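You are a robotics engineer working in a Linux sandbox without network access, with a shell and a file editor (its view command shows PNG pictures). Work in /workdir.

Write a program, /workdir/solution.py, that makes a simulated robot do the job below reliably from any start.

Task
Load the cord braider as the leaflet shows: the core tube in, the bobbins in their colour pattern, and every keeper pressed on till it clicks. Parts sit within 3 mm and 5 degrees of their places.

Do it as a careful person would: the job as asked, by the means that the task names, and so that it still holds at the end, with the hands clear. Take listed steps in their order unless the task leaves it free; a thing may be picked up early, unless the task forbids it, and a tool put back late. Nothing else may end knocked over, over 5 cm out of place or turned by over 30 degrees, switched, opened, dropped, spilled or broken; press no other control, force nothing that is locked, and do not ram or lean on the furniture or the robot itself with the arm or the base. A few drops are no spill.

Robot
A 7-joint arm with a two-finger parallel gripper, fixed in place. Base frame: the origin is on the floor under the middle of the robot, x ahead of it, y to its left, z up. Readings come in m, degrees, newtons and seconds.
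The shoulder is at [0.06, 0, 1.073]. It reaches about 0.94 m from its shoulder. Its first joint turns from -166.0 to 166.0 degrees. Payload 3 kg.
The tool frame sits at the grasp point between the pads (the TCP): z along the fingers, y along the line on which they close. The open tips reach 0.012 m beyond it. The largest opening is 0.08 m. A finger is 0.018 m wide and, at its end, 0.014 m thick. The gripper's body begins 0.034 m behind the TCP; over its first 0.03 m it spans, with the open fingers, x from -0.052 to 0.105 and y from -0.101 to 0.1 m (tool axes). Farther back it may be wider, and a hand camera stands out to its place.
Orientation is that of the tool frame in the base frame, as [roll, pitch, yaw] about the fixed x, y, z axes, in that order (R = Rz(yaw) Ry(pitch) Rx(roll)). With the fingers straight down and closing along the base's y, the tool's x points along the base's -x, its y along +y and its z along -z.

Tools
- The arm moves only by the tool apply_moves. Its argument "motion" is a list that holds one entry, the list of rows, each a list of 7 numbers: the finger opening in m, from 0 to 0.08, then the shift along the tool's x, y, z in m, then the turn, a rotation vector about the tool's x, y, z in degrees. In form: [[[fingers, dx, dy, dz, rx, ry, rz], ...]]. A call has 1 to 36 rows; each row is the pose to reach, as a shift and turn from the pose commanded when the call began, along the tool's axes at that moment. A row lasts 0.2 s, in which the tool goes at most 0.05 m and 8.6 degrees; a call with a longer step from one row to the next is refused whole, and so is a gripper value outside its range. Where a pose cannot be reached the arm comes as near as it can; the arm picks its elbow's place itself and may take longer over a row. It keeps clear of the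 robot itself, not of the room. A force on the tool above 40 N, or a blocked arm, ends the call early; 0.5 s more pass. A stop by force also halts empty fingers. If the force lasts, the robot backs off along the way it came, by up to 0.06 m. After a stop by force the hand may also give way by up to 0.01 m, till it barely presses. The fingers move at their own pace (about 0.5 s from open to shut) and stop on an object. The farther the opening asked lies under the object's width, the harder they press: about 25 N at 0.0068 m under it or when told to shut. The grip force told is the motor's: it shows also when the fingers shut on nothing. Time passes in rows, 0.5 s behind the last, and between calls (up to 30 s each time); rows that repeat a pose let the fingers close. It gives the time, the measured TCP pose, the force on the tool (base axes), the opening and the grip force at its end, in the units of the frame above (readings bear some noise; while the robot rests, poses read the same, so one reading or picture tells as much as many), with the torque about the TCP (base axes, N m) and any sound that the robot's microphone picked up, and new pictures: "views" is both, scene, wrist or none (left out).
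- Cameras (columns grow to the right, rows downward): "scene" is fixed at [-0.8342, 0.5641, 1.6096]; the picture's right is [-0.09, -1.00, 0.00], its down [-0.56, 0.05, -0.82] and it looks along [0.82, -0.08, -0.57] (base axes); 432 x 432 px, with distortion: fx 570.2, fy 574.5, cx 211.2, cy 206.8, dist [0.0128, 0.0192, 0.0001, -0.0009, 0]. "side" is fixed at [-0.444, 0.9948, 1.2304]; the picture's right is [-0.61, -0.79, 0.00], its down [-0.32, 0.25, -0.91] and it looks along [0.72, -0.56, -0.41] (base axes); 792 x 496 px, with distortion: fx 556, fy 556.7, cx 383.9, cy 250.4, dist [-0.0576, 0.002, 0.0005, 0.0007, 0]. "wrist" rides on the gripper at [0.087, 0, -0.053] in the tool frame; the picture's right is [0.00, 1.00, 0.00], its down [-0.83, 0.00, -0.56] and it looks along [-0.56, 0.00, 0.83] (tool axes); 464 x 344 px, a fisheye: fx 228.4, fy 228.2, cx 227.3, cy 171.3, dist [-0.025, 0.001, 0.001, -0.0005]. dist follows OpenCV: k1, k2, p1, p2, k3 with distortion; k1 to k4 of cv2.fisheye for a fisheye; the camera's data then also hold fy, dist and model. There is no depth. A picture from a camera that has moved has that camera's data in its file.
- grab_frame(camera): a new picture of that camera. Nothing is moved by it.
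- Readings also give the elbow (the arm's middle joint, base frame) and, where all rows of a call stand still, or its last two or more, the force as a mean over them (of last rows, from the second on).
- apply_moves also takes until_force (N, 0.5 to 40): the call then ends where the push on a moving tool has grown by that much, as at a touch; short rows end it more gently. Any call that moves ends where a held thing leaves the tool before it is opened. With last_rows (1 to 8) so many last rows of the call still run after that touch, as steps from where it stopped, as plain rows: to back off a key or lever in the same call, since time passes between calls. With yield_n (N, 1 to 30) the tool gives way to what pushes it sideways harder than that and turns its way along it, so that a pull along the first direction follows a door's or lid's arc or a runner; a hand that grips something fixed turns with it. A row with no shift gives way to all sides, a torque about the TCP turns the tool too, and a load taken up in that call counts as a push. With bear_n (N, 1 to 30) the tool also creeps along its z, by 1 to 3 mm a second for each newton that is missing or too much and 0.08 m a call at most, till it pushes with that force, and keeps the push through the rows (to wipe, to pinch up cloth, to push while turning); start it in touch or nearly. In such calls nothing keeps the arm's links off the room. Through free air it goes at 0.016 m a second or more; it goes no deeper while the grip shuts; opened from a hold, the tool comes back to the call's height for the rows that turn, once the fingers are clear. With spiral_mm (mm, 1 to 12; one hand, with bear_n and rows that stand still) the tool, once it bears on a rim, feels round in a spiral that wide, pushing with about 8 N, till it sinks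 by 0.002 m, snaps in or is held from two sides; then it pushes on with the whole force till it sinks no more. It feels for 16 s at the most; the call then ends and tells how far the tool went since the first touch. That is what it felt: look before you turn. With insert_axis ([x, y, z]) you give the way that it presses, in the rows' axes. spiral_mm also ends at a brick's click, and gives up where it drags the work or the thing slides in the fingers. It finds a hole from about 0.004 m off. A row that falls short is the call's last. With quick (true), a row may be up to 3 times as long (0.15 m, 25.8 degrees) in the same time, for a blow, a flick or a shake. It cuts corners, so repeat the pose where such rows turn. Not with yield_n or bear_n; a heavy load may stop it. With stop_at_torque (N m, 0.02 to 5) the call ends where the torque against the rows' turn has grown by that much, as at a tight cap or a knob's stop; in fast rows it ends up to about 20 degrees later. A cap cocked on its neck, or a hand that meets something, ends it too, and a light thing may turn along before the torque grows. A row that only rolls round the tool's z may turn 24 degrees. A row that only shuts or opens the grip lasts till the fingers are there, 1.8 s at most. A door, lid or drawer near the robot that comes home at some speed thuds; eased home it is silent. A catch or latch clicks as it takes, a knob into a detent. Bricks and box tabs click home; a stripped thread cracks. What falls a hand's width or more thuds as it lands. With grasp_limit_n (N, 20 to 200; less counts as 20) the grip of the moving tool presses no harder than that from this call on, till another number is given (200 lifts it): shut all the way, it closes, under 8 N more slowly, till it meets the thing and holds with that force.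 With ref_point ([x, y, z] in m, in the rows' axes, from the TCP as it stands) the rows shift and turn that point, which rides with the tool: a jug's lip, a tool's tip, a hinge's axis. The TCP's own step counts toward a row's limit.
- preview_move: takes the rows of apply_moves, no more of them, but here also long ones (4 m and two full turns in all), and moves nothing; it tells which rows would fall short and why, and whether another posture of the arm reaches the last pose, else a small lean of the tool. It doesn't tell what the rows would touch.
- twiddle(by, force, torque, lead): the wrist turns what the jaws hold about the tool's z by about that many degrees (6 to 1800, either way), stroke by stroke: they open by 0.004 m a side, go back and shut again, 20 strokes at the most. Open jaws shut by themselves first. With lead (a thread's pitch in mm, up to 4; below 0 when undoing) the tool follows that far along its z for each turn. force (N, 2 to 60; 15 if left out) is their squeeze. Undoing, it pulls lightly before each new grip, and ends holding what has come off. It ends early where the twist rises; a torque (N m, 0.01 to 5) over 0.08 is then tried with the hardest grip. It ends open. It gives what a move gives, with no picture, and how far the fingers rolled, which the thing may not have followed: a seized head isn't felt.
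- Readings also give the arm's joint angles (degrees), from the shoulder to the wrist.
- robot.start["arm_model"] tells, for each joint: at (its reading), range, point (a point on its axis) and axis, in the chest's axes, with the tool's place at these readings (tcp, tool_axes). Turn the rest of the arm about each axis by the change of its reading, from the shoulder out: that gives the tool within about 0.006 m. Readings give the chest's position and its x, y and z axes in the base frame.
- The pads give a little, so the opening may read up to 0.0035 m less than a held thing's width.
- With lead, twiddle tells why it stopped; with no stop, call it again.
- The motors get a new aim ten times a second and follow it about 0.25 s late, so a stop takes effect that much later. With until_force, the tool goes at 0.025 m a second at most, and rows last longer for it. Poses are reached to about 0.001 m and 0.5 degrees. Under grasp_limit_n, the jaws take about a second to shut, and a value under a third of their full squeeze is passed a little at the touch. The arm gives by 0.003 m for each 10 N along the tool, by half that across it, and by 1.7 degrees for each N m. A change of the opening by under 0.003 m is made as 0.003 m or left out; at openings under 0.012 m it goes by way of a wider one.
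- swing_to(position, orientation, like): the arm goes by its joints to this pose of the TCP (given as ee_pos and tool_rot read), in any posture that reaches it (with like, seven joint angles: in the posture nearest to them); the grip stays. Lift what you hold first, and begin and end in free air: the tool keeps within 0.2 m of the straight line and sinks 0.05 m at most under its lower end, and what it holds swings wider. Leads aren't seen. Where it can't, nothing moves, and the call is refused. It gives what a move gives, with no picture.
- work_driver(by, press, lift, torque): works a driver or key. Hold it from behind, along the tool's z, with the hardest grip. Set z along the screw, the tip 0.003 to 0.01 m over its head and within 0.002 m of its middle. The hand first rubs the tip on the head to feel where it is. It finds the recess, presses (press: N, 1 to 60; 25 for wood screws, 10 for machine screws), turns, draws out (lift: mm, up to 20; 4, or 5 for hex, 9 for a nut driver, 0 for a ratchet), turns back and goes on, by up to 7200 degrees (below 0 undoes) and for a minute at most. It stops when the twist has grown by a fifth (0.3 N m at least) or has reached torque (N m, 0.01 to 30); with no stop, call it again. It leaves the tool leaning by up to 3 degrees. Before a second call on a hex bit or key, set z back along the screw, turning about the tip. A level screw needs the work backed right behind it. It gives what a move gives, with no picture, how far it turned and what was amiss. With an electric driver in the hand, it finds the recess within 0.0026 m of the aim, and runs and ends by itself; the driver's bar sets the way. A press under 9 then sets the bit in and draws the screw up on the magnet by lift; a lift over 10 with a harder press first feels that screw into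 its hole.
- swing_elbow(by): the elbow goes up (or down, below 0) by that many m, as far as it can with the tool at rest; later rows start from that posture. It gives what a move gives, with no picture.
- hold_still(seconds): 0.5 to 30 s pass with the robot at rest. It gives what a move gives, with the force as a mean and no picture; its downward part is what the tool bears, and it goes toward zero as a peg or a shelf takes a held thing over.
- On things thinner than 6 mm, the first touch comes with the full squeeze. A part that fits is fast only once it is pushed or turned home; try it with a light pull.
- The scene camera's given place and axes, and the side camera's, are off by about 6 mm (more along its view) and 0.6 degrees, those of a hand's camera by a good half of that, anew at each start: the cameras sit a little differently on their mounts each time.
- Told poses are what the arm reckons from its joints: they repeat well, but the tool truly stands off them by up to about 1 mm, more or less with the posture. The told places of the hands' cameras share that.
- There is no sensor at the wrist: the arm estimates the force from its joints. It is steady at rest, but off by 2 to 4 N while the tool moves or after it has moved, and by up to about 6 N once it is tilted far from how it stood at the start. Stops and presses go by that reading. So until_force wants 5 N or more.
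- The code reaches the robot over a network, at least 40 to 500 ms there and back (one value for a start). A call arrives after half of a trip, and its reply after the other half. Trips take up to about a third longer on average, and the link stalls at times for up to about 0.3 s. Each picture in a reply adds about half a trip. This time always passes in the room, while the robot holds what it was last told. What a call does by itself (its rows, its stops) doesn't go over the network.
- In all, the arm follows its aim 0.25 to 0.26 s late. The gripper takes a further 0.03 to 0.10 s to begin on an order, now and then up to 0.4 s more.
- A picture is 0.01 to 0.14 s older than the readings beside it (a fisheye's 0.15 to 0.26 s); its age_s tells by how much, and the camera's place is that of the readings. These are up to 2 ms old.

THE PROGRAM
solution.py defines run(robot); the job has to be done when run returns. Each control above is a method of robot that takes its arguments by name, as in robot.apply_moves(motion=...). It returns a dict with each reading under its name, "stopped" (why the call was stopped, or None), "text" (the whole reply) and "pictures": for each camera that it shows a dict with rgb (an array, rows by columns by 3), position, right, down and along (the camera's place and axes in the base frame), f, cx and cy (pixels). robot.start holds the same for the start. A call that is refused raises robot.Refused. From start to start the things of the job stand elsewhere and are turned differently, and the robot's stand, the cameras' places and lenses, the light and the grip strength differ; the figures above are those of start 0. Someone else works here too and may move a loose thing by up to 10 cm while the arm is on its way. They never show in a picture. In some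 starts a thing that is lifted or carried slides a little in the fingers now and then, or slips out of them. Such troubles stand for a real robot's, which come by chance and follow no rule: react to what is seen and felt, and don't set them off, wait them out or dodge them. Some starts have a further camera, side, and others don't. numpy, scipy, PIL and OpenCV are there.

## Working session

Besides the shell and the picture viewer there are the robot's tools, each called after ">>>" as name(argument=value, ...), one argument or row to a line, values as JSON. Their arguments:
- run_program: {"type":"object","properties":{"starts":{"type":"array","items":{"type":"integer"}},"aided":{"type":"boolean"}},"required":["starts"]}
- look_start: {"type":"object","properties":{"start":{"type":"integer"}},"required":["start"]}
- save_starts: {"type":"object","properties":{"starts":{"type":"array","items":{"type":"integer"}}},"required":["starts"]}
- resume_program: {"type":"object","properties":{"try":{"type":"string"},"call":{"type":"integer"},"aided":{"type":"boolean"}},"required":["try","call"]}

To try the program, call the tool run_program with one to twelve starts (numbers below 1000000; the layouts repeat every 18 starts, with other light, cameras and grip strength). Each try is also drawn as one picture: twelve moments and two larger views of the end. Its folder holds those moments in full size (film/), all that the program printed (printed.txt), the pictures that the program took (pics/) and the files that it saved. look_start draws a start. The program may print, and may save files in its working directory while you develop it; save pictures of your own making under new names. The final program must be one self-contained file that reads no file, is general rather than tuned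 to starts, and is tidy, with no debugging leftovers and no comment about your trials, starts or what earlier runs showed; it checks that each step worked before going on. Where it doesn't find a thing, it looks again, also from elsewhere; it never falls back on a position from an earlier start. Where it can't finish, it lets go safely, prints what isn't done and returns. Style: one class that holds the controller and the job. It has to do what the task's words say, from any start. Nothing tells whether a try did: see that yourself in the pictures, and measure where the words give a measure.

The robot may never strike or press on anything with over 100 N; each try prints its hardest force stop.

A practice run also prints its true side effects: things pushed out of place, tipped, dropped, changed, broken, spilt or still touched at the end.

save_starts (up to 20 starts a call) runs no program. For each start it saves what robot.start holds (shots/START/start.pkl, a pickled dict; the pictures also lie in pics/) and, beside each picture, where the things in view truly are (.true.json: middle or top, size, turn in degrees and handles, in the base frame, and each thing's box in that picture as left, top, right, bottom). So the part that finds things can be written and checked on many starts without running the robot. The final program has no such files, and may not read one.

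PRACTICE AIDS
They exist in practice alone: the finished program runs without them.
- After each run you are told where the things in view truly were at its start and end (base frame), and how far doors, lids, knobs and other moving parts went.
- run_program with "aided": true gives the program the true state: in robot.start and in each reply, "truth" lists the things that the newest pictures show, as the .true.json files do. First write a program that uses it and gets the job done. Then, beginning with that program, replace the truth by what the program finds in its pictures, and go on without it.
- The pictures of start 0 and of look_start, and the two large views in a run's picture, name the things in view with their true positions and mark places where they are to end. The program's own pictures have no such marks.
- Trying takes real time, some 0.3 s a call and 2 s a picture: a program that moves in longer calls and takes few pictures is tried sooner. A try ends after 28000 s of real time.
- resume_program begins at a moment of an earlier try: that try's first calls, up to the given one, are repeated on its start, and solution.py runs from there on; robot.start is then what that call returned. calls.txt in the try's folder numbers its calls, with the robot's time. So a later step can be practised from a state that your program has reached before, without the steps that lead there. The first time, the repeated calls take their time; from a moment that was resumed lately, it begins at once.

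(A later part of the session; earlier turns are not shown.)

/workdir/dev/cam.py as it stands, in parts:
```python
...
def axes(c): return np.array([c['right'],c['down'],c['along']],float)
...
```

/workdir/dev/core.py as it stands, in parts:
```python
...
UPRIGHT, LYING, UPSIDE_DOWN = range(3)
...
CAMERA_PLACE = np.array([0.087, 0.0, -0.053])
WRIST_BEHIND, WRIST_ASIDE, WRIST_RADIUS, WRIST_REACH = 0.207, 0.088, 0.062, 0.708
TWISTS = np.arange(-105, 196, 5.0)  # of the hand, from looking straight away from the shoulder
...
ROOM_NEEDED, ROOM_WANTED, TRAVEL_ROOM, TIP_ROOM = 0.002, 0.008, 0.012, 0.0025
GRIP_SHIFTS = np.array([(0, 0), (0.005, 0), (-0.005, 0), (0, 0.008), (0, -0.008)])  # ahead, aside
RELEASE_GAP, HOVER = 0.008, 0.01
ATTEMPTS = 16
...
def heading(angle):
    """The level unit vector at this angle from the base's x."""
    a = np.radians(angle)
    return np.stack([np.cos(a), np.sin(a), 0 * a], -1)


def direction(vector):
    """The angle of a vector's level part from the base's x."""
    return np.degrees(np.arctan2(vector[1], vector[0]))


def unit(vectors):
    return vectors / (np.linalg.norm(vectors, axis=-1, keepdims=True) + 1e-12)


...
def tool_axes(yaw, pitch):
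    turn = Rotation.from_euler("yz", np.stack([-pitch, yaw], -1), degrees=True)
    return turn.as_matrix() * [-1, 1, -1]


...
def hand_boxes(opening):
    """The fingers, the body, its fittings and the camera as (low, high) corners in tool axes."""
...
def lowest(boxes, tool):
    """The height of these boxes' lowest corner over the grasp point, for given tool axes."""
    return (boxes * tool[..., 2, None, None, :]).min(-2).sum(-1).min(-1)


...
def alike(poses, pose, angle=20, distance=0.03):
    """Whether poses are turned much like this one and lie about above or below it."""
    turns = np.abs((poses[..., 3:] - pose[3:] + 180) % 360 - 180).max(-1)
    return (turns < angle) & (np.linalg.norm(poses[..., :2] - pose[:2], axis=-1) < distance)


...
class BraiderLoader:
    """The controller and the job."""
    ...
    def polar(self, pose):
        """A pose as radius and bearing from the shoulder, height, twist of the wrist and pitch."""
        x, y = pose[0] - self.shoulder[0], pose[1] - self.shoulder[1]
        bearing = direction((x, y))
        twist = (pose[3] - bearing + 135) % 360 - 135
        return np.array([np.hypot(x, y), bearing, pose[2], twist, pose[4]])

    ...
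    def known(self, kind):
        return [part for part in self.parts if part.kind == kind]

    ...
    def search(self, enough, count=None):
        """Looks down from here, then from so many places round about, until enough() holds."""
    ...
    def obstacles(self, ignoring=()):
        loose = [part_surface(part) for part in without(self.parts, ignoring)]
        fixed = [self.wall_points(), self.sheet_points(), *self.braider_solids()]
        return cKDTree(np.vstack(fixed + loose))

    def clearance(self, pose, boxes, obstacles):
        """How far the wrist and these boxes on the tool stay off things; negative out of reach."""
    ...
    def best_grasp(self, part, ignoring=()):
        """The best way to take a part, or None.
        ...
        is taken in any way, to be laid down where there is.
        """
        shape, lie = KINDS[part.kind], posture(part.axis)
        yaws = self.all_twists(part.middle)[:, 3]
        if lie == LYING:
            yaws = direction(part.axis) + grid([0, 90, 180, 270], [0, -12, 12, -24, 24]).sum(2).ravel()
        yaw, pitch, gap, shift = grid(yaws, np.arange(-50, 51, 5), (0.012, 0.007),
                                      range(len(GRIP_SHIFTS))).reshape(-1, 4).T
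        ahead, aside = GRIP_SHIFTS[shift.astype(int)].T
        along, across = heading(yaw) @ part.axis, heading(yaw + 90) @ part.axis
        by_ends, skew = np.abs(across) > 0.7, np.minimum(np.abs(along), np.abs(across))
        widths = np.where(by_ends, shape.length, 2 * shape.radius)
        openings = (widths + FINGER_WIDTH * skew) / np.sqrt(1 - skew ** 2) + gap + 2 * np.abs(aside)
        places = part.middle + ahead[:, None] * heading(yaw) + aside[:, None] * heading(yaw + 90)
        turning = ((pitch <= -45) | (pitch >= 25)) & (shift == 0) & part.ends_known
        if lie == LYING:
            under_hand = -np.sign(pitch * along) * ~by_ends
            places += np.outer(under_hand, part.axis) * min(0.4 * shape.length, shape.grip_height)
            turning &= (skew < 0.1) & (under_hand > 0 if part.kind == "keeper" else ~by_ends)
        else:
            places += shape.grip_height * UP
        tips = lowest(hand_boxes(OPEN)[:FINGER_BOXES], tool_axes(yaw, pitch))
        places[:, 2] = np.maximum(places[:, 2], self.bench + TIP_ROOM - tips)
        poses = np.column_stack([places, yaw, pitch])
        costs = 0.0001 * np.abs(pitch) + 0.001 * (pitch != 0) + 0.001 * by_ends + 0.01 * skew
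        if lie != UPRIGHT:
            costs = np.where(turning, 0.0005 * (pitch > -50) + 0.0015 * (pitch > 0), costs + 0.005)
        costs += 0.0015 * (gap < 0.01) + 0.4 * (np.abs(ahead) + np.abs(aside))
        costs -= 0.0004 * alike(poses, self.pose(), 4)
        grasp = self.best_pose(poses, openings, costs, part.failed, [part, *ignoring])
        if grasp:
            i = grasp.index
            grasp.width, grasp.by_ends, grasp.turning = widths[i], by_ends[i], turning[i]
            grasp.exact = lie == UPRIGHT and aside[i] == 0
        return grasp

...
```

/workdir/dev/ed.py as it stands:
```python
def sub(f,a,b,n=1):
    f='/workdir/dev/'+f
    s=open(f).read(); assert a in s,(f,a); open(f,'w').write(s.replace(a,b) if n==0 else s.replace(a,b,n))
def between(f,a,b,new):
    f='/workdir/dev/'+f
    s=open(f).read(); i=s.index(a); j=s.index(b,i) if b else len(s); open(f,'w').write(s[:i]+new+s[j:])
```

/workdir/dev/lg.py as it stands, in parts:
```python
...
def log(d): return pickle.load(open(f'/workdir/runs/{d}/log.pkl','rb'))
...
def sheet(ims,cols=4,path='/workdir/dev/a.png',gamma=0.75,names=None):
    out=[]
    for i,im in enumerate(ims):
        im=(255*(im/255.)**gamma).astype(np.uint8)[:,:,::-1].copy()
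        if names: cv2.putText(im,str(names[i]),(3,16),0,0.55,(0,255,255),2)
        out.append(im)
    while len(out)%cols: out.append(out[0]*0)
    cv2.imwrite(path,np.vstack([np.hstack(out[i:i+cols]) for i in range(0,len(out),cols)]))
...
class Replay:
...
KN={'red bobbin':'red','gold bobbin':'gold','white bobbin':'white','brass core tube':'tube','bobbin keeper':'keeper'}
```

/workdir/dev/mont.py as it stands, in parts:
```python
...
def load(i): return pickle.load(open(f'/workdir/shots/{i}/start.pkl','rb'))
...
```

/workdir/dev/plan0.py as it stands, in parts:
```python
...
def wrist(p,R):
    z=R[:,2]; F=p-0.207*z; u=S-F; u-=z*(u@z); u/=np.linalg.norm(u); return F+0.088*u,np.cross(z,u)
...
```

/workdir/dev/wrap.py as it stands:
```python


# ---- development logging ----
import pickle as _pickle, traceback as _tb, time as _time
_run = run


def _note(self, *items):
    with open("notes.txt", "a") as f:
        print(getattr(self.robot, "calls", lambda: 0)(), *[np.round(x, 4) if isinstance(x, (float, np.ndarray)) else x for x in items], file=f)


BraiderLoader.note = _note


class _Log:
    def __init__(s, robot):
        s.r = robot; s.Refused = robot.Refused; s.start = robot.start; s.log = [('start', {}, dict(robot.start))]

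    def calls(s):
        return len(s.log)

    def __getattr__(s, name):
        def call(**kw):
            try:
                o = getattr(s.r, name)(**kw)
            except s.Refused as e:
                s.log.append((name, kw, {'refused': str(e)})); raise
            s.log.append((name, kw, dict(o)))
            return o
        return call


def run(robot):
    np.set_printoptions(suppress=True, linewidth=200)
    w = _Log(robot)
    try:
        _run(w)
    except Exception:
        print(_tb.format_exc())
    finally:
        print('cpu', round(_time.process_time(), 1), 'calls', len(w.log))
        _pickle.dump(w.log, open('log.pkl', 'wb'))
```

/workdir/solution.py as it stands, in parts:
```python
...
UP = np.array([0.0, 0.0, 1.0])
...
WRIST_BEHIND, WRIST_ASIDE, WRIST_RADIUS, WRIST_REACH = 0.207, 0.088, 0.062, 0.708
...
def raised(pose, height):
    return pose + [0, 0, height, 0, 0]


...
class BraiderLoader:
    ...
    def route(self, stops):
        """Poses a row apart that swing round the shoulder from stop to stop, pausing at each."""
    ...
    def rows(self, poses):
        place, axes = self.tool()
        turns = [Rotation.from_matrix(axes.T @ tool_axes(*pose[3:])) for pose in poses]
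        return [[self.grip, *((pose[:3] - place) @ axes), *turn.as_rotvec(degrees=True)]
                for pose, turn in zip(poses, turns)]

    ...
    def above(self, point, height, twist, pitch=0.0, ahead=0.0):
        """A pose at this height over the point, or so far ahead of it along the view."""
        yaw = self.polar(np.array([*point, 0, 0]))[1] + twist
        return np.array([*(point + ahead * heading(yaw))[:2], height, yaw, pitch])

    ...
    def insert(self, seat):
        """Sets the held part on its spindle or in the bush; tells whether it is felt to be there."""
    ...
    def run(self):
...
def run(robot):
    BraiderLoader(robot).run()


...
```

View /workdir/runs/016_start30/film.png

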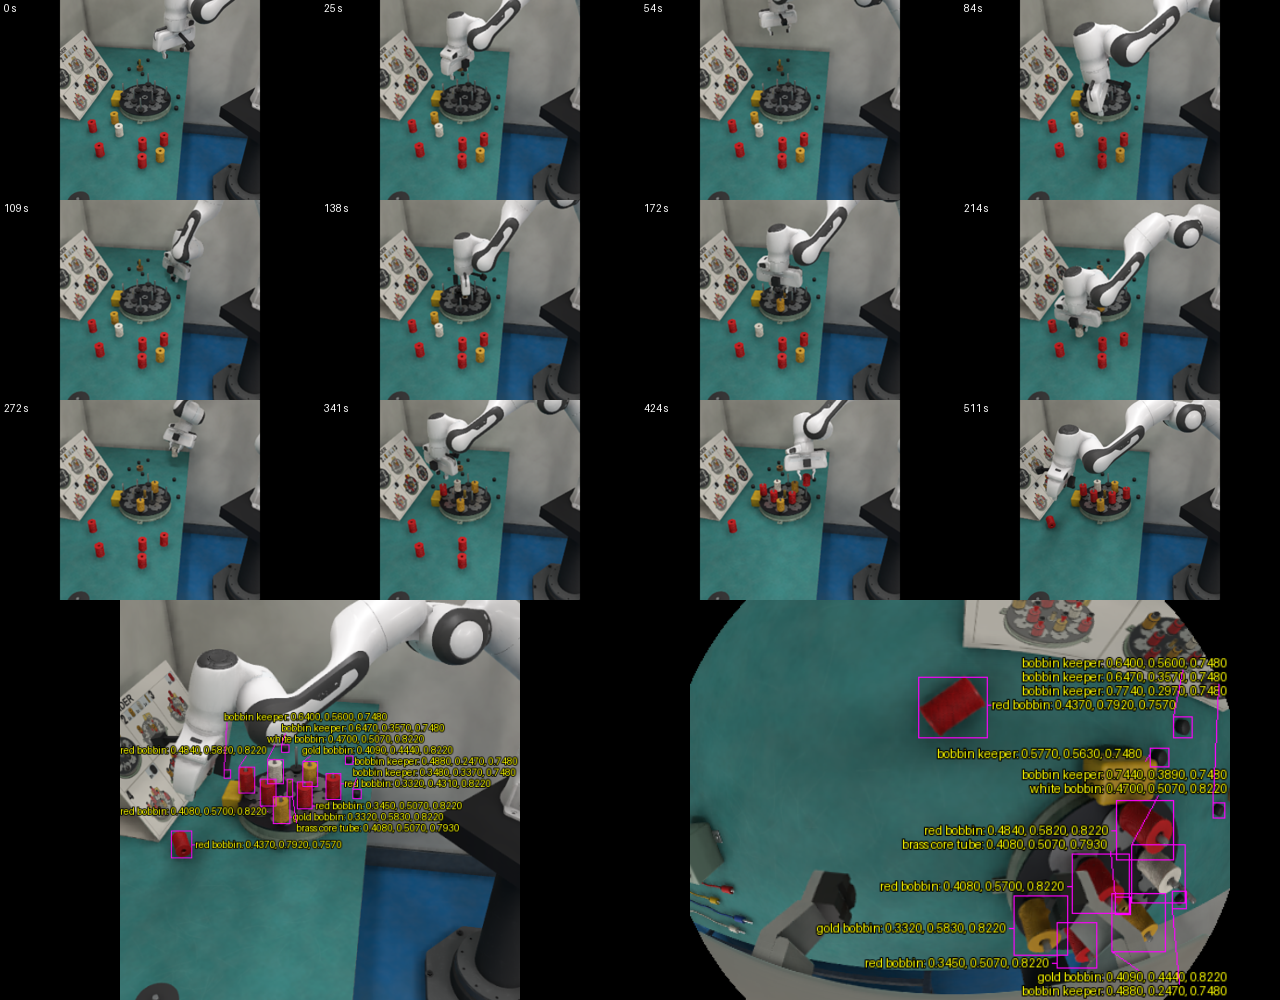

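```bash
cd /workdir/dev && cat > t22.py <<'EOF'
from lg import *
import core as C, sys
C.BraiderLoader.note=lambda *a:None
j=pickle.load(open('job_016_start30_247.pkl','rb'))
p=j.known('red')[0]
ob=j.obstacles([p])
print('sheet',j.sheet.corner, j.sheet.corner-C.SHEET_WIDTH*j.sheet.axes[0], 'shoulder',j.shoulder)
base=C.direction(p.axis)
for yaw in base+np.array([-90,-114,-66,0,24,-24,90,66,114,180,156,204]):
    row=[]
    for pitch in range(-70,71,10):
        pose=np.array([*p.middle,yaw,pitch]); 
        tips=C.lowest(C.hand_boxes(.08)[:4],C.tool_axes(yaw,pitch)); pose[2]=max(pose[2],j.bench+.0025-tips)
        tool=C.tool_axes(yaw,pitch); flange=pose[:3]-C.WRIST_BEHIND*tool[:,2]
        hinge=C.unit(np.cross(tool[:,2],(j.shoulder-flange)*[1,1,0])); wrist=flange+C.WRIST_ASIDE*np.cross(hinge,tool[:,2])
        r=np.linalg.norm(wrist-j.shoulder)
        old=C.WRIST_REACH; C.WRIST_REACH=9; c=j.clearance(pose,C.hand_boxes(.065),ob); C.WRIST_REACH=old
        row.append('%d:%.3f/%4.0f'%(pitch,r,c*1e3))
    print('yaw %4.0f tw %4.0f'%(yaw,j.polar(pose)[3]),' '.join(row))
EOF
OMP_NUM_THREADS=1 python3 t22.py; python3 - <<'EOF'
import pickle,numpy as np
L=pickle.load(open('/workdir/runs/016_start30/log.pkl','rb'))
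m=L[0][2]['arm_model']
for k,v in m.items(): print(k,np.round(v,4).tolist() if not isinstance(v,str) else v)
EOF
```

```text
sheet [0.74901989 0.49719692 0.73876558] [0.48805476 0.82628232 0.73876558] shoulder [0.06   0.     1.0728]
yaw   75 tw   11 -70:1.051/ -18 -60:1.018/  -7 -50:0.983/   0 -40:0.946/   0 -30:0.908/   0 -20:0.869/   0 -10:0.832/   2 0:0.797/   9 10:0.766/  13 20:0.741/  15 30:0.722/ -21 40:0.711/ -61 50:0.708/ -56 60:0.713/ -58 70:0.724/ -79
yaw   51 tw  -13 -70:1.049/ -58 -60:1.017/ -49 -50:0.982/ -41 -40:0.945/  -0 -30:0.907/   0 -20:0.869/  12 -10:0.832/  21 0:0.797/  31 10:0.766/  40 20:0.741/  19 30:0.723/  -4 40:0.712/ -37 50:0.708/ -59 60:0.713/ -58 70:0.722/ -79
yaw   99 tw   35 -70:1.015/ -18 -60:0.986/  -7 -50:0.956/   0 -40:0.923/   0 -30:0.890/   0 -20:0.858/   0 -10:0.826/   0 0:0.797/   0 10:0.771/   0 20:0.750/   0 30:0.734/ -32 40:0.723/ -48 50:0.717/ -55 60:0.716/ -58 70:0.718/ -73
yaw  165 tw  101 -70:0.812/ -38 -60:0.802/  -7 -50:0.795/   4 -40:0.791/  16 -30:0.788/  27 -20:0.789/  30 -10:0.792/  22 0:0.797/  10 10:0.804/   0 20:0.814/   0 30:0.825/   0 40:0.838/ -21 50:0.853/ -40 60:0.868/ -58 70:0.884/ -73
yaw  189 tw  125 -70:0.747/ -51 -60:0.743/ -17 -50:0.743/   4 -40:0.746/  16 -30:0.754/  27 -20:0.765/  19 -10:0.779/   2 0:0.797/   0 10:0.818/   0 20:0.840/   0 30:0.864/   0 40:0.889/ -21 50:0.914/ -40 60:0.939/ -58 70:0.962/ -73
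yaw  141 tw   77 -70:0.891/ -26 -60:0.875/  -7 -50:0.859/   4 -40:0.843/  16 -30:0.829/  16 -20:0.817/  16 -10:0.806/   7 0:0.797/   0 10:0.791/   0 20:0.786/   0 30:0.785/  -1 40:0.786/ -21 50:0.790/ -40 60:0.796/ -58 70:0.805/ -73
yaw  255 tw  191 -70:0.724/ -79 -60:0.713/ -58 -50:0.708/ -56 -40:0.711/ -61 -30:0.722/ -21 -20:0.741/  15 -10:0.766/  13 0:0.797/   9 10:0.832/   2 20:0.869/   0 30:0.908/   0 40:0.946/ -21 50:0.983/ -40 60:1.018/ -58 70:1.051/ -73
yaw  231 tw  167 -70:0.722/ -79 -60:0.713/ -57 -50:0.708/ -59 -40:0.712/ -37 -30:0.723/  -4 -20:0.741/  17 -10:0.766/   9 0:0.797/   8 10:0.832/   7 20:0.869/   8 30:0.907/   0 40:0.945/ -21 50:0.982/ -41 60:1.017/ -58 70:1.049/ -73
yaw  279 tw  215 -70:0.718/ -63 -60:0.716/ -58 -50:0.717/ -55 -40:0.723/ -48 -30:0.734/ -32 -20:0.750/   0 -10:0.771/   0 0:0.797/   0 10:0.826/   0 20:0.858/   0 30:0.890/   0 40:0.923/ -21 50:0.956/ -40 60:0.986/ -58 70:1.015/ -73
yaw  345 tw  -79 -70:0.884/ -38 -60:0.868/ -12 -50:0.853/   0 -40:0.838/   0 -30:0.825/   0 -20:0.814/   0 -10:0.804/  11 0:0.797/  29 10:0.792/  31 20:0.789/  21 30:0.788/   0 40:0.791/ -21 50:0.795/ -40 60:0.802/ -58 70:0.812/ -73
yaw  321 tw -103 -70:0.805/ -56 -60:0.796/ -44 -50:0.790/ -18 -40:0.786/ -19 -30:0.785/  -1 -20:0.786/   0 -10:0.791/   0 0:0.797/   0 10:0.806/   7 20:0.817/  16 30:0.829/   0 40:0.843/ -21 50:0.859/ -40 60:0.875/ -58 70:0.891/ -73
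yaw  369 tw  -55 -70:0.962/ -58 -60:0.939/ -55 -50:0.914/ -30 -40:0.889/   0 -30:0.864/   0 -20:0.840/  14 -10:0.818/  23 0:0.797/  32 10:0.779/  42 20:0.765/  21 30:0.754/   0 40:0.746/ -21 50:0.743/ -40 60:0.743/ -58 70:0.747/ -73
at [62.3, -9.38, 0.5, 130.91, 0.02, 58.46, 62.8]
range [[-164.0, 164.0], [-99.0, 99.0], [-164.0, 164.0], [6.0, 174.0], [-164.0, 164.0], [-33.0, 179.0], [-209.0, 119.0]]
point [[0.06, 0.0, 0.0], [0.06, 0.0, 0.0], [0.0361, -0.0456, 0.3118], [0.0732, 0.0268, 0.3252], [0.2428, 0.3562, 0.1948], [0.2428, 0.3562, 0.1948], [0.2831, 0.4344, 0.0878]]
axis [[0.0, 0.0, 1.0], [-0.8854, 0.4648, 0.0], [-0.0758, -0.1444, 0.9866], [-0.8894, 0.4572, -0.0014], [0.3904, 0.7578, -0.5229], [-0.8893, 0.4574, -0.0011], [0.0011, -0.0003, -1.0]]Traceback (most recent call last):
  File "<stdin>", line 4, in <module>
    return _wrapfunc(a, 'round', decimals=decimals, out=out)
    return _wrapit(obj, method, *args, **kwds)
    result = getattr(arr, method)(*args, **kwds)
numpy._core._exceptions._UFuncOutputCastingError: Cannot cast ufunc 'multiply' output from dtype('float64') to dtype('bool') with casting rule 'same_kind'
```

```bash
cd /workdir/dev && cat > slips.py <<'EOF'
# every slip-out in the aided logs: where the hand was and where the part came to rest
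from lg import *
import sys,os,re
def one(d):
    try: L=log(d)
    except Exception as e: return
    m=re.search(r'calibrated \[([^\]]*)\] ([-\d.]+)',open(f'/workdir/runs/{d}/notes.txt').read()) if os.path.exists(f'/workdir/runs/{d}/notes.txt') else None
    if not m: return
    c=np.array(m.group(1).split(),float); n=np.radians(float(m.group(2))); A=np.array([[np.cos(n),np.sin(n),0],[-np.sin(n),np.cos(n),0],[0,0,1]])
    known=[]
    for i,(nm,k,o) in enumerate(L):
        if 'left the tool' in str(o.get('stopped')):
            tcp=np.array(o['ee_pos']); before=[(t['name'],np.array(t['centre'])) for _,_,p in L[:i] for t in p.get('truth') or []]
            end=None
            for _,_,p in L[i+1:i+14]:
                for t in p.get('truth') or []:
                    x=np.array(t['centre'])
                    if t['name'] in KN and not any(a==t['name'] and np.linalg.norm(b-x)<0.004 for a,b in before) and np.linalg.norm(x-p['ee_pos'])>0.05: end=end if end and end[3]>4 and np.linalg.norm(end[1]-x)>0.003 else (KN[t['name']],x,t['tilt'],(end[3]+1 if end else 0))
            print(d,i,'hand',(A@(tcp-c)).round(2),'->',end and (end[0],(A@(end[1]-c)).round(2).tolist(),end[2],'moved %.2f r %.2f'%(np.linalg.norm((end[1]-tcp)[:2]),np.hypot(end[1][0]-.06,end[1][1]))))
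for pat in sys.argv[1:]:
    for d in sorted(glob.glob(f'/workdir/runs/{pat}_start*')): one(os.path.basename(d))
EOF
python3 slips.py '0*'
```

```text
Traceback (most recent call last):
  File "/workdir/dev/slips.py", line 21, in <module>
    for d in sorted(glob.glob(f'/workdir/runs/{pat}_start*')): one(os.path.basename(d))
                                                               ~~~^^^^^^^^^^^^^^^^^^^^^
  File "/workdir/dev/slips.py", line 18, in one
    if t['name'] in KN and not any(a==t['name'] and np.linalg.norm(b-x)<0.004 for a,b in before) and np.linalg.norm(x-p['ee_pos'])>0.05: end=end if end and end[3]>4 and np.linalg.norm(end[1]-x)>0.003 else (KN[t['name']],x,t['tilt'],(end[3]+1 if end else 0))
                                                                                                                      ~^^^^^^^^^^
KeyError: 'ee_pos'
```

```bash
cd /workdir/dev && sed -i "s/for t in p.get('truth') or \[\]:\$/for t in (p.get('truth') or [])*('ee_pos' in p):/" slips.py && python3 slips.py '0*'
```

```text
014_start13 184 hand [-0.11  0.27  0.15] -> ('red', [-0.08, 0.3, -0.03], 90, 'moved 0.04 r 0.63')
014_start13 423 hand [ 0.06 -0.14  0.13] -> ('keeper', [0.07, -0.19, -0.04], 0, 'moved 0.05 r 0.57')
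014_start16 58 hand [-0.09 -0.3   0.11] -> ('tube', [-0.06, -0.31, -0.01], 0, 'moved 0.04 r 0.54')
014_start16 69 hand [-0.05 -0.31  0.08] -> None
014_start16 113 hand [-0.12  0.15  0.16] -> None
014_start16 315 hand [-0.03 -0.15  0.13] -> ('keeper', [-0.05, -0.19, -0.03], 0, 'moved 0.05 r 0.54')
016_start14 146 hand [-0.11  0.11  0.16] -> ('red', [0.27, -0.22, -0.77], 90, 'moved 0.50 r 0.73')
016_start25 179 hand [0.15 0.23 0.16] -> ('red', [0.1, 0.22, -0.03], 90, 'moved 0.05 r 0.59')
016_start29 97 hand [-0.03  0.22  0.16] -> ('gold', [-0.06, 0.25, -0.03], 90, 'moved 0.04 r 0.56')
016_start29 188 hand [-0.16  0.06  0.06] -> None
016_start30 118 hand [0.08 0.23 0.06] -> ('white', [0.11, 0.25, -0.03], 90, 'moved 0.04 r 0.80')
016_start30 239 hand [0.2  0.22 0.06] -> ('red', [0.22, 0.18, -0.03], 90, 'moved 0.04 r 0.88')
016_start31 99 hand [0.1  0.16 0.06] -> None
```

```bash
cd /workdir && cat dev/build.sh; sed -n '236,250p' runs/016_start30/calls.txt | cut -c1-120; python3 - <<'EOF'
import pickle
L=pickle.load(open('/workdir/runs/016_start30/log.pkl','rb'))
for i in range(236,250): print(i,L[i][0],L[i][2].get('t'))
EOF
```

```text
#!/bin/sh
cd /workdir
cat dev/src/*.py > dev/core.py
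if [ "$1" = final ]; then grep -v 'self\.note(' dev/core.py > solution.py; else cat dev/core.py dev/wrap.py $2 > solution.py; fi
python3 -m py_compile solution.py && wc -l dev/core.py
236 443.2 s apply_moves
237 445.3 s apply_moves
238 446.9 s apply_moves
239 448.4 s apply_moves
240 448.7 s preview_move
241 452.2 s apply_moves
242 452.5 s grab_frame
243 453.7 s preview_move
244 459.9 s apply_moves
245 460.1 s grab_frame
246 461.4 s preview_move
247 463.4 s apply_moves
248 463.6 s grab_frame
249 464.7 s preview_move
250 466.7 s apply_moves
236 apply_moves 443.2
237 apply_moves 445.3
238 apply_moves 446.9
239 apply_moves 448.4
240 preview_move None
241 apply_moves 452.2
242 grab_frame None
243 preview_move None
244 apply_moves 459.9
245 grab_frame None
246 preview_move None
247 apply_moves 463.4
248 grab_frame None
249 preview_move None
```

```bash
cd /workdir/dev && cat > resume.py <<'EOF'
# python3 dev/resume.py RUN CALL [body.py]: builds a solution.py that carries on with the job state of that moment
import sys; sys.path.insert(0,'/workdir/dev')
from lg import *
import importlib.util, base64, zlib, os, subprocess
d,call=sys.argv[1],int(sys.argv[2]); cache=f'/workdir/dev/state_{d}_{call}.pkl'
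if not os.path.exists(cache):
    spec=importlib.util.spec_from_file_location('old',f'/workdir/runs/{d}/solution.py'); old=importlib.util.module_from_spec(spec); spec.loader.exec_module(old)
    old.BraiderLoader.note=lambda *a:None
    r=Replay(log(d),call+1); j=old.BraiderLoader(r)
    try: j.run()
    except Done as e: print('replayed to',r.i-1,e)
    s=dict(vars(j)); del s['robot']; s['reading']={k:v for k,v in s['reading'].items() if k not in('pictures','truth')}
    pickle.dump(s,open(cache,'wb'))
blob=base64.b64encode(zlib.compress(open(cache,'rb').read())).decode()
body=open(sys.argv[3]).read() if len(sys.argv)>3 else '    j.run()\n'
open('/workdir/dev/x.py','w').write(f'''

def _run(robot):
    import base64, zlib
    j = object.__new__(BraiderLoader)
    vars(j).update(_pickle.loads(zlib.decompress(base64.b64decode("{blob}"))))
    j.robot = robot
    j.survey = j.free_keepers = lambda: None
    j.mount = lambda seat, m=j.mount: None if any(seat is s for s in j.mounted) else m(seat)
'''+body)
subprocess.run(['sh','/workdir/dev/build.sh','dev','dev/x.py'])
EOF
cat > b1.py <<'EOF'
    p = j.known('red')[0]
    for pitch in (10, 20, 30, 40):
        for back in np.arange(0.0, 0.09, 0.002):
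            pose = j.above(p.middle + 0.03 * UP, p.middle[2] + 0.02, 0, pitch, 0.02 - back)
            tool = tool_axes(*pose[3:]); flange = pose[:3] - WRIST_BEHIND * tool[:, 2]
            hinge = unit(np.cross(tool[:, 2], (j.shoulder - flange) * [1, 1, 0]))
            r = np.linalg.norm(flange + WRIST_ASIDE * np.cross(hinge, tool[:, 2]) - j.shoulder)
            if 0.704 < r < 0.724:
                rep = robot.preview_move(motion=[np.array(j.rows(j.route([j.pose(), raised(pose, 0.06), pose])), float).tolist()])
                print(pitch, round(r, 4), str(rep)[:150])
EOF
cd /workdir && OMP_NUM_THREADS=1 python3 dev/resume.py 016_start30 242 dev/b1.py; ls -la solution.py
```

```text
1470 dev/core.py
replayed to 242 
-rw-r--r-- 1 agent agent 214733 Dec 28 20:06 solution.py
```

>>> resume_program(
  try="016_start30",
  call=242,
  aided=true,
)

```text
start 30: the program ran to its end; ended at 464 s after 43 calls; force stops 0; side effects: none; picture: runs/017_start30/film.png
truly, at the start (base frame, m): red bobbin middle [0.17, 0.687, 0.766], turned -46.0 degrees; gold bobbin middle [0.078, 0.665, 0.766], turned 120.0 degrees; red bobbin middle [0.137, 0.599, 0.766], turned -23.0 degrees; white bobbin middle [0.301, 0.721, 0.766], turned 97.0 degrees; red bobbin middle [0.396, 0.802, 0.766], turned 14.0 degrees; red bobbin middle [0.098, 0.738, 0.766], turned -27.0 degrees; gold bobbin middle [0.384, 0.696, 0.766], turned 35.0 degrees; red bobbin middle [0.249, 0.843, 0.766], turned 31.0 degrees; brass core tube middle [0.709, 0.334, 0.775], turned -45.0 degrees; bobbin keeper middle [0.348, 0.337, 0.748], turned 36.0 degrees; bobbin keeper middle [0.284, 0.406, 0.748], turned -39.0 degrees; bobbin keeper middle [0.744, 0.389, 0.748], turned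 -12.0 degrees; bobbin keeper middle [0.577, 0.563, 0.748], turned 172.0 degrees; bobbin keeper middle [0.774, 0.297, 0.748], turned -71.0 degrees; bobbin keeper middle [0.647, 0.357, 0.748], turned -63.0 degrees; bobbin keeper middle [0.64, 0.56, 0.748], turned -3.0 degrees
truly, at the end (base frame, m): red bobbin middle [0.408, 0.57, 0.822], turned -44.0 degrees; gold bobbin middle [0.409, 0.444, 0.822], turned 83.0 degrees; red bobbin middle [0.484, 0.582, 0.822], turned -52.0 degrees; white bobbin middle [0.47, 0.507, 0.822], turned 164.0 degrees; red bobbin middle [0.437, 0.792, 0.757], turned 75.0 degrees; red bobbin middle [0.345, 0.507, 0.822], turned -53.0 degrees; gold bobbin middle [0.332, 0.583, 0.822], turned 36.0 degrees; red bobbin middle [0.332, 0.431, 0.822], turned 96.0 degrees; brass core tube middle [0.408, 0.507, 0.793], turned -57.0 degrees; bobbin keeper middle [0.348, 0.337, 0.748], turned 36.0 degrees; bobbin keeper middle [0.488, 0.247, 0.748], turned -10.0 degrees; bobbin keeper middle [0.744, 0.389, 0.748], turned -12.0 degrees; bobbin keeper middle [0.577, 0.563, 0.748], turned 172.0 degrees; bobbin keeper middle [0.774, 0.297, 0.748], turned -71.0 degrees; bobbin keeper middle [0.647, 0.357, 0.748], turned -63.0 degrees; bobbin keeper middle [0.64, 0.56, 0.748], turned -3.0 degrees
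ruth': [{'name': 'red bobbin', 'centre': [0.408, 0.57, 0.822], 'size
30 0.7101 {'stopped': None, 'text': 'every row is in reach', 'every row is in reach': '', 'truth': [{'name': 'red bobbin', 'centre': [0.408, 0.57, 0.822], 'size
30 0.7081 {'stopped': None, 'text': 'every row is in reach', 'every row is in reach': '', 'truth': [{'name': 'red bobbin', 'centre': [0.408, 0.57, 0.822], 'size
30 0.7062 {'stopped': None, 'text': 'every row is in reach', 'every row is in reach': '', 'truth': [{'name': 'red bobbin', 'centre': [0.408, 0.57, 0.822], 'size
30 0.7042 {'stopped': None, 'text': 'every row is in reach', 'every row is in reach': '', 'truth': [{'name': 'red bobbin', 'centre': [0.408, 0.57, 0.822], 'size
40 0.7234 {'stopped': None, 'text': 'would fall short: row 10, 11 (row 10: the arm is stretched; short by 0.01 m and 0.0 degrees; no clear posture reaches the l
40 0.7215 {'stopped': None, 'text': 'every row is in reach', 'every row is in reach': '', 'truth': [{'name': 'red bobbin', 'centre': [0.408, 0.57, 0.822], 'size
40 0.7195 {'stopped': None, 'text': 'every row is in reach', 'every row is in reach': '', 'truth': [{'name': 'red bobbin', 'centre': [0.408, 0.57, 0.822], 'size
40 0.7176 {'stopped': None, 'text': 'every row is in reach', 'every row is in reach': '', 'truth': [{'name': 'red bobbin', 'centre': [0.408, 0.57, 0.822], 'size
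40 0.7157 {'stopped': None, 'text': 'every row is in reach', 'every row is in reach': '', 'truth': [{'name': 'red bobbin', 'centre': [0.408, 0.57, 0.822], 'size
40 0.7138 {'stopped': None, 'text': 'every row is in reach', 'every row is in reach': '', 'truth': [{'name': 'red bobbin', 'centre': [0.408, 0.57, 0.822], 'size
40 0.7118 {'stopped': None, 'text': 'every row is in reach', 'every row is in reach': '', 'truth': [{'name': 'red bobbin', 'centre': [0.408, 0.57, 0.822], 'size
40 0.7099 {'stopped': None, 'text': 'every row is in reach', 'every row is in reach': '', 'truth': [{'name': 'red bobbin', 'centre': [0.408, 0.57, 0.822], 'size
40 0.708 {'stopped': None, 'text': 'every row is in reach', 'every row is in reach': '', 'truth': [{'name': 'red bobbin', 'centre': [0.408, 0.57, 0.822], 'size
40 0.7061 {'stopped': None, 'text': 'every row is in reach', 'every row is in reach': '', 'truth': [{'name': 'red bobbin', 'centre': [0.408, 0.57, 0.822], 'size
40 0.7042 {'stopped': None, 'text': 'every row is in reach', 'every row is in reach': '', 'truth': [{'name': 'red bobbin', 'centre': [0.408, 0.57, 0.822], 'size
cpu 0.6 calls 44
```

```bash
cd /workdir/dev && python3 - <<'EOF'
from ed import *
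sub('src/a_head.py','0.207, 0.088, 0.062, 0.708','0.207, 0.088, 0.062, 0.712')
sub('src/a_head.py','''GRIP_SHIFTS = np.array([(0, 0), (0.005, 0), (-0.005, 0), (0, 0.008), (0, -0.008)])  # ahead, aside
''','''GRIP_SHIFTS = np.array([(0, 0, 0), (5, 0, 0), (-5, 0, 0), (0, 8, 0), (0, -8, 0),
                        (11, 0, 7), (-11, 0, 7)]) / 1000  # ahead, aside and up
''')
sub('src/g_plan.py','ahead, aside = GRIP_SHIFTS','ahead, aside, up = GRIP_SHIFTS')
sub('src/g_plan.py','''        places = part.middle + ahead[:, None] * heading(yaw) + aside[:, None] * heading(yaw + 90)
''','''        places = part.middle + (ahead * heading(yaw).T + aside * heading(yaw + 90).T).T
        places[:, 2] += up
''')
sub('src/g_plan.py','''        costs -= 0.0004 * alike(poses, self.pose(), 4)
''','''        costs -= 0.0004 * alike(poses, self.pose(), 4)
        costs[(up > 0) & ((ahead * pitch >= 0) | (np.abs(ahead) > 0.7 * shape.radius))] = np.inf
''')
sub('src/g_plan.py','lie == UPRIGHT and aside[i] == 0','lie == UPRIGHT and aside[i] == up[i] == 0')
EOF
cd /workdir; OMP_NUM_THREADS=1 python3 dev/resume.py 016_start30 242; cd dev; cat > t22.py <<'EOF'
from lg import *
import core as C, sys
C.BraiderLoader.note=lambda *a:None
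j=pickle.load(open('job_016_start30_247.pkl','rb'))
p=j.known('red')[0]
print(j.best_grasp(p))
EOF
python3 t22.py
```

```text
1473 dev/core.py
None
```

```bash
cd /workdir/dev && cat > t22.py <<'EOF'
from lg import *
import core as C, sys
C.BraiderLoader.note=lambda *a:None
j=pickle.load(open('job_016_start30_247.pkl','rb'))
p=j.known('red')[0]
ob=j.obstacles([p])
base=C.direction(p.axis)
for yaw in base+np.array([-90,-102,-114,90,78,66]):
  for sh,up in((0.011,0.007),(0.014,0.007),(0.014,0.012)):
    row=[]
    for pitch in (25,30,35,40):
        pitch*=1 if yaw<base else -1
        pose=np.array([*(p.middle-np.sign(pitch)*sh*C.heading(yaw)+up*C.UP),yaw,pitch]); 
        tool=C.tool_axes(yaw,pitch); flange=pose[:3]-C.WRIST_BEHIND*tool[:,2]
        hinge=C.unit(np.cross(tool[:,2],(j.shoulder-flange)*[1,1,0])); wrist=flange+C.WRIST_ASIDE*np.cross(hinge,tool[:,2])
        r=np.linalg.norm(wrist-j.shoulder)
        old=C.WRIST_REACH; C.WRIST_REACH=9; c=j.clearance(pose,C.hand_boxes(.065),ob); C.WRIST_REACH=old
        row.append('%d:%.3f/%4.0f (w z %.3f)'%(pitch,r,c*1e3,wrist[2]))
    print('yaw %4.0f tw %4.0f'%(yaw,j.polar(pose)[3]),sh,up,' '.join(row))
EOF
python3 t22.py
```

```text
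yaw   75 tw   11 0.011 0.007 25:0.718/  -3 (w z 0.915) 30:0.710/ -23 (w z 0.900) 35:0.703/ -42 (w z 0.884) 40:0.699/ -53 (w z 0.868)
yaw   75 tw   11 0.014 0.007 25:0.716/  -4 (w z 0.915) 30:0.707/ -24 (w z 0.900) 35:0.700/ -43 (w z 0.884) 40:0.696/ -53 (w z 0.868)
yaw   75 tw   11 0.014 0.012 25:0.714/   0 (w z 0.920) 30:0.706/ -19 (w z 0.905) 35:0.699/ -39 (w z 0.889) 40:0.694/ -52 (w z 0.873)
yaw   63 tw   -1 0.011 0.007 25:0.717/   2 (w z 0.914) 30:0.709/ -17 (w z 0.899) 35:0.702/ -36 (w z 0.882) 40:0.698/ -54 (w z 0.865)
yaw   63 tw   -1 0.014 0.007 25:0.714/   1 (w z 0.914) 30:0.706/ -18 (w z 0.899) 35:0.699/ -37 (w z 0.882) 40:0.695/ -54 (w z 0.865)
yaw   63 tw   -1 0.014 0.012 25:0.713/   5 (w z 0.919) 30:0.704/ -14 (w z 0.904) 35:0.698/ -32 (w z 0.887) 40:0.693/ -49 (w z 0.870)
yaw   51 tw  -13 0.011 0.007 25:0.719/  13 (w z 0.915) 30:0.711/  -3 (w z 0.901) 35:0.704/ -20 (w z 0.885) 40:0.699/ -38 (w z 0.869)
yaw   51 tw  -13 0.014 0.007 25:0.716/  12 (w z 0.915) 30:0.708/  -4 (w z 0.901) 35:0.701/ -22 (w z 0.885) 40:0.697/ -38 (w z 0.869)
yaw   51 tw  -13 0.014 0.012 25:0.715/  16 (w z 0.920) 30:0.707/  -0 (w z 0.906) 35:0.700/ -19 (w z 0.890) 40:0.695/ -36 (w z 0.874)
yaw  255 tw  191 0.011 0.007 -25:0.718/  -3 (w z 0.915) -30:0.710/ -23 (w z 0.900) -35:0.703/ -42 (w z 0.884) -40:0.699/ -53 (w z 0.868)
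yaw  255 tw  191 0.014 0.007 -25:0.716/  -4 (w z 0.915) -30:0.707/ -24 (w z 0.900) -35:0.700/ -43 (w z 0.884) -40:0.696/ -53 (w z 0.868)
yaw  255 tw  191 0.014 0.012 -25:0.714/   0 (w z 0.920) -30:0.706/ -19 (w z 0.905) -35:0.699/ -39 (w z 0.889) -40:0.694/ -52 (w z 0.873)
yaw  243 tw  179 0.011 0.007 -25:0.717/   2 (w z 0.914) -30:0.709/ -17 (w z 0.899) -35:0.702/ -36 (w z 0.882) -40:0.698/ -54 (w z 0.865)
yaw  243 tw  179 0.014 0.007 -25:0.714/   1 (w z 0.914) -30:0.706/ -18 (w z 0.899) -35:0.699/ -37 (w z 0.882) -40:0.695/ -54 (w z 0.865)
yaw  243 tw  179 0.014 0.012 -25:0.713/   5 (w z 0.919) -30:0.704/ -14 (w z 0.904) -35:0.698/ -32 (w z 0.887) -40:0.693/ -49 (w z 0.870)
yaw  231 tw  167 0.011 0.007 -25:0.719/  13 (w z 0.915) -30:0.711/  -3 (w z 0.901) -35:0.704/ -20 (w z 0.885) -40:0.699/ -38 (w z 0.869)
yaw  231 tw  167 0.014 0.007 -25:0.716/  12 (w z 0.915) -30:0.708/  -4 (w z 0.901) -35:0.701/ -22 (w z 0.885) -40:0.697/ -38 (w z 0.869)
yaw  231 tw  167 0.014 0.012 -25:0.715/  16 (w z 0.920) -30:0.707/  -0 (w z 0.906) -35:0.700/ -19 (w z 0.890) -40:0.695/ -36 (w z 0.874)
```

```bash
cd /workdir && sh dev/build.sh dev
```

```text
1473 dev/core.py
```

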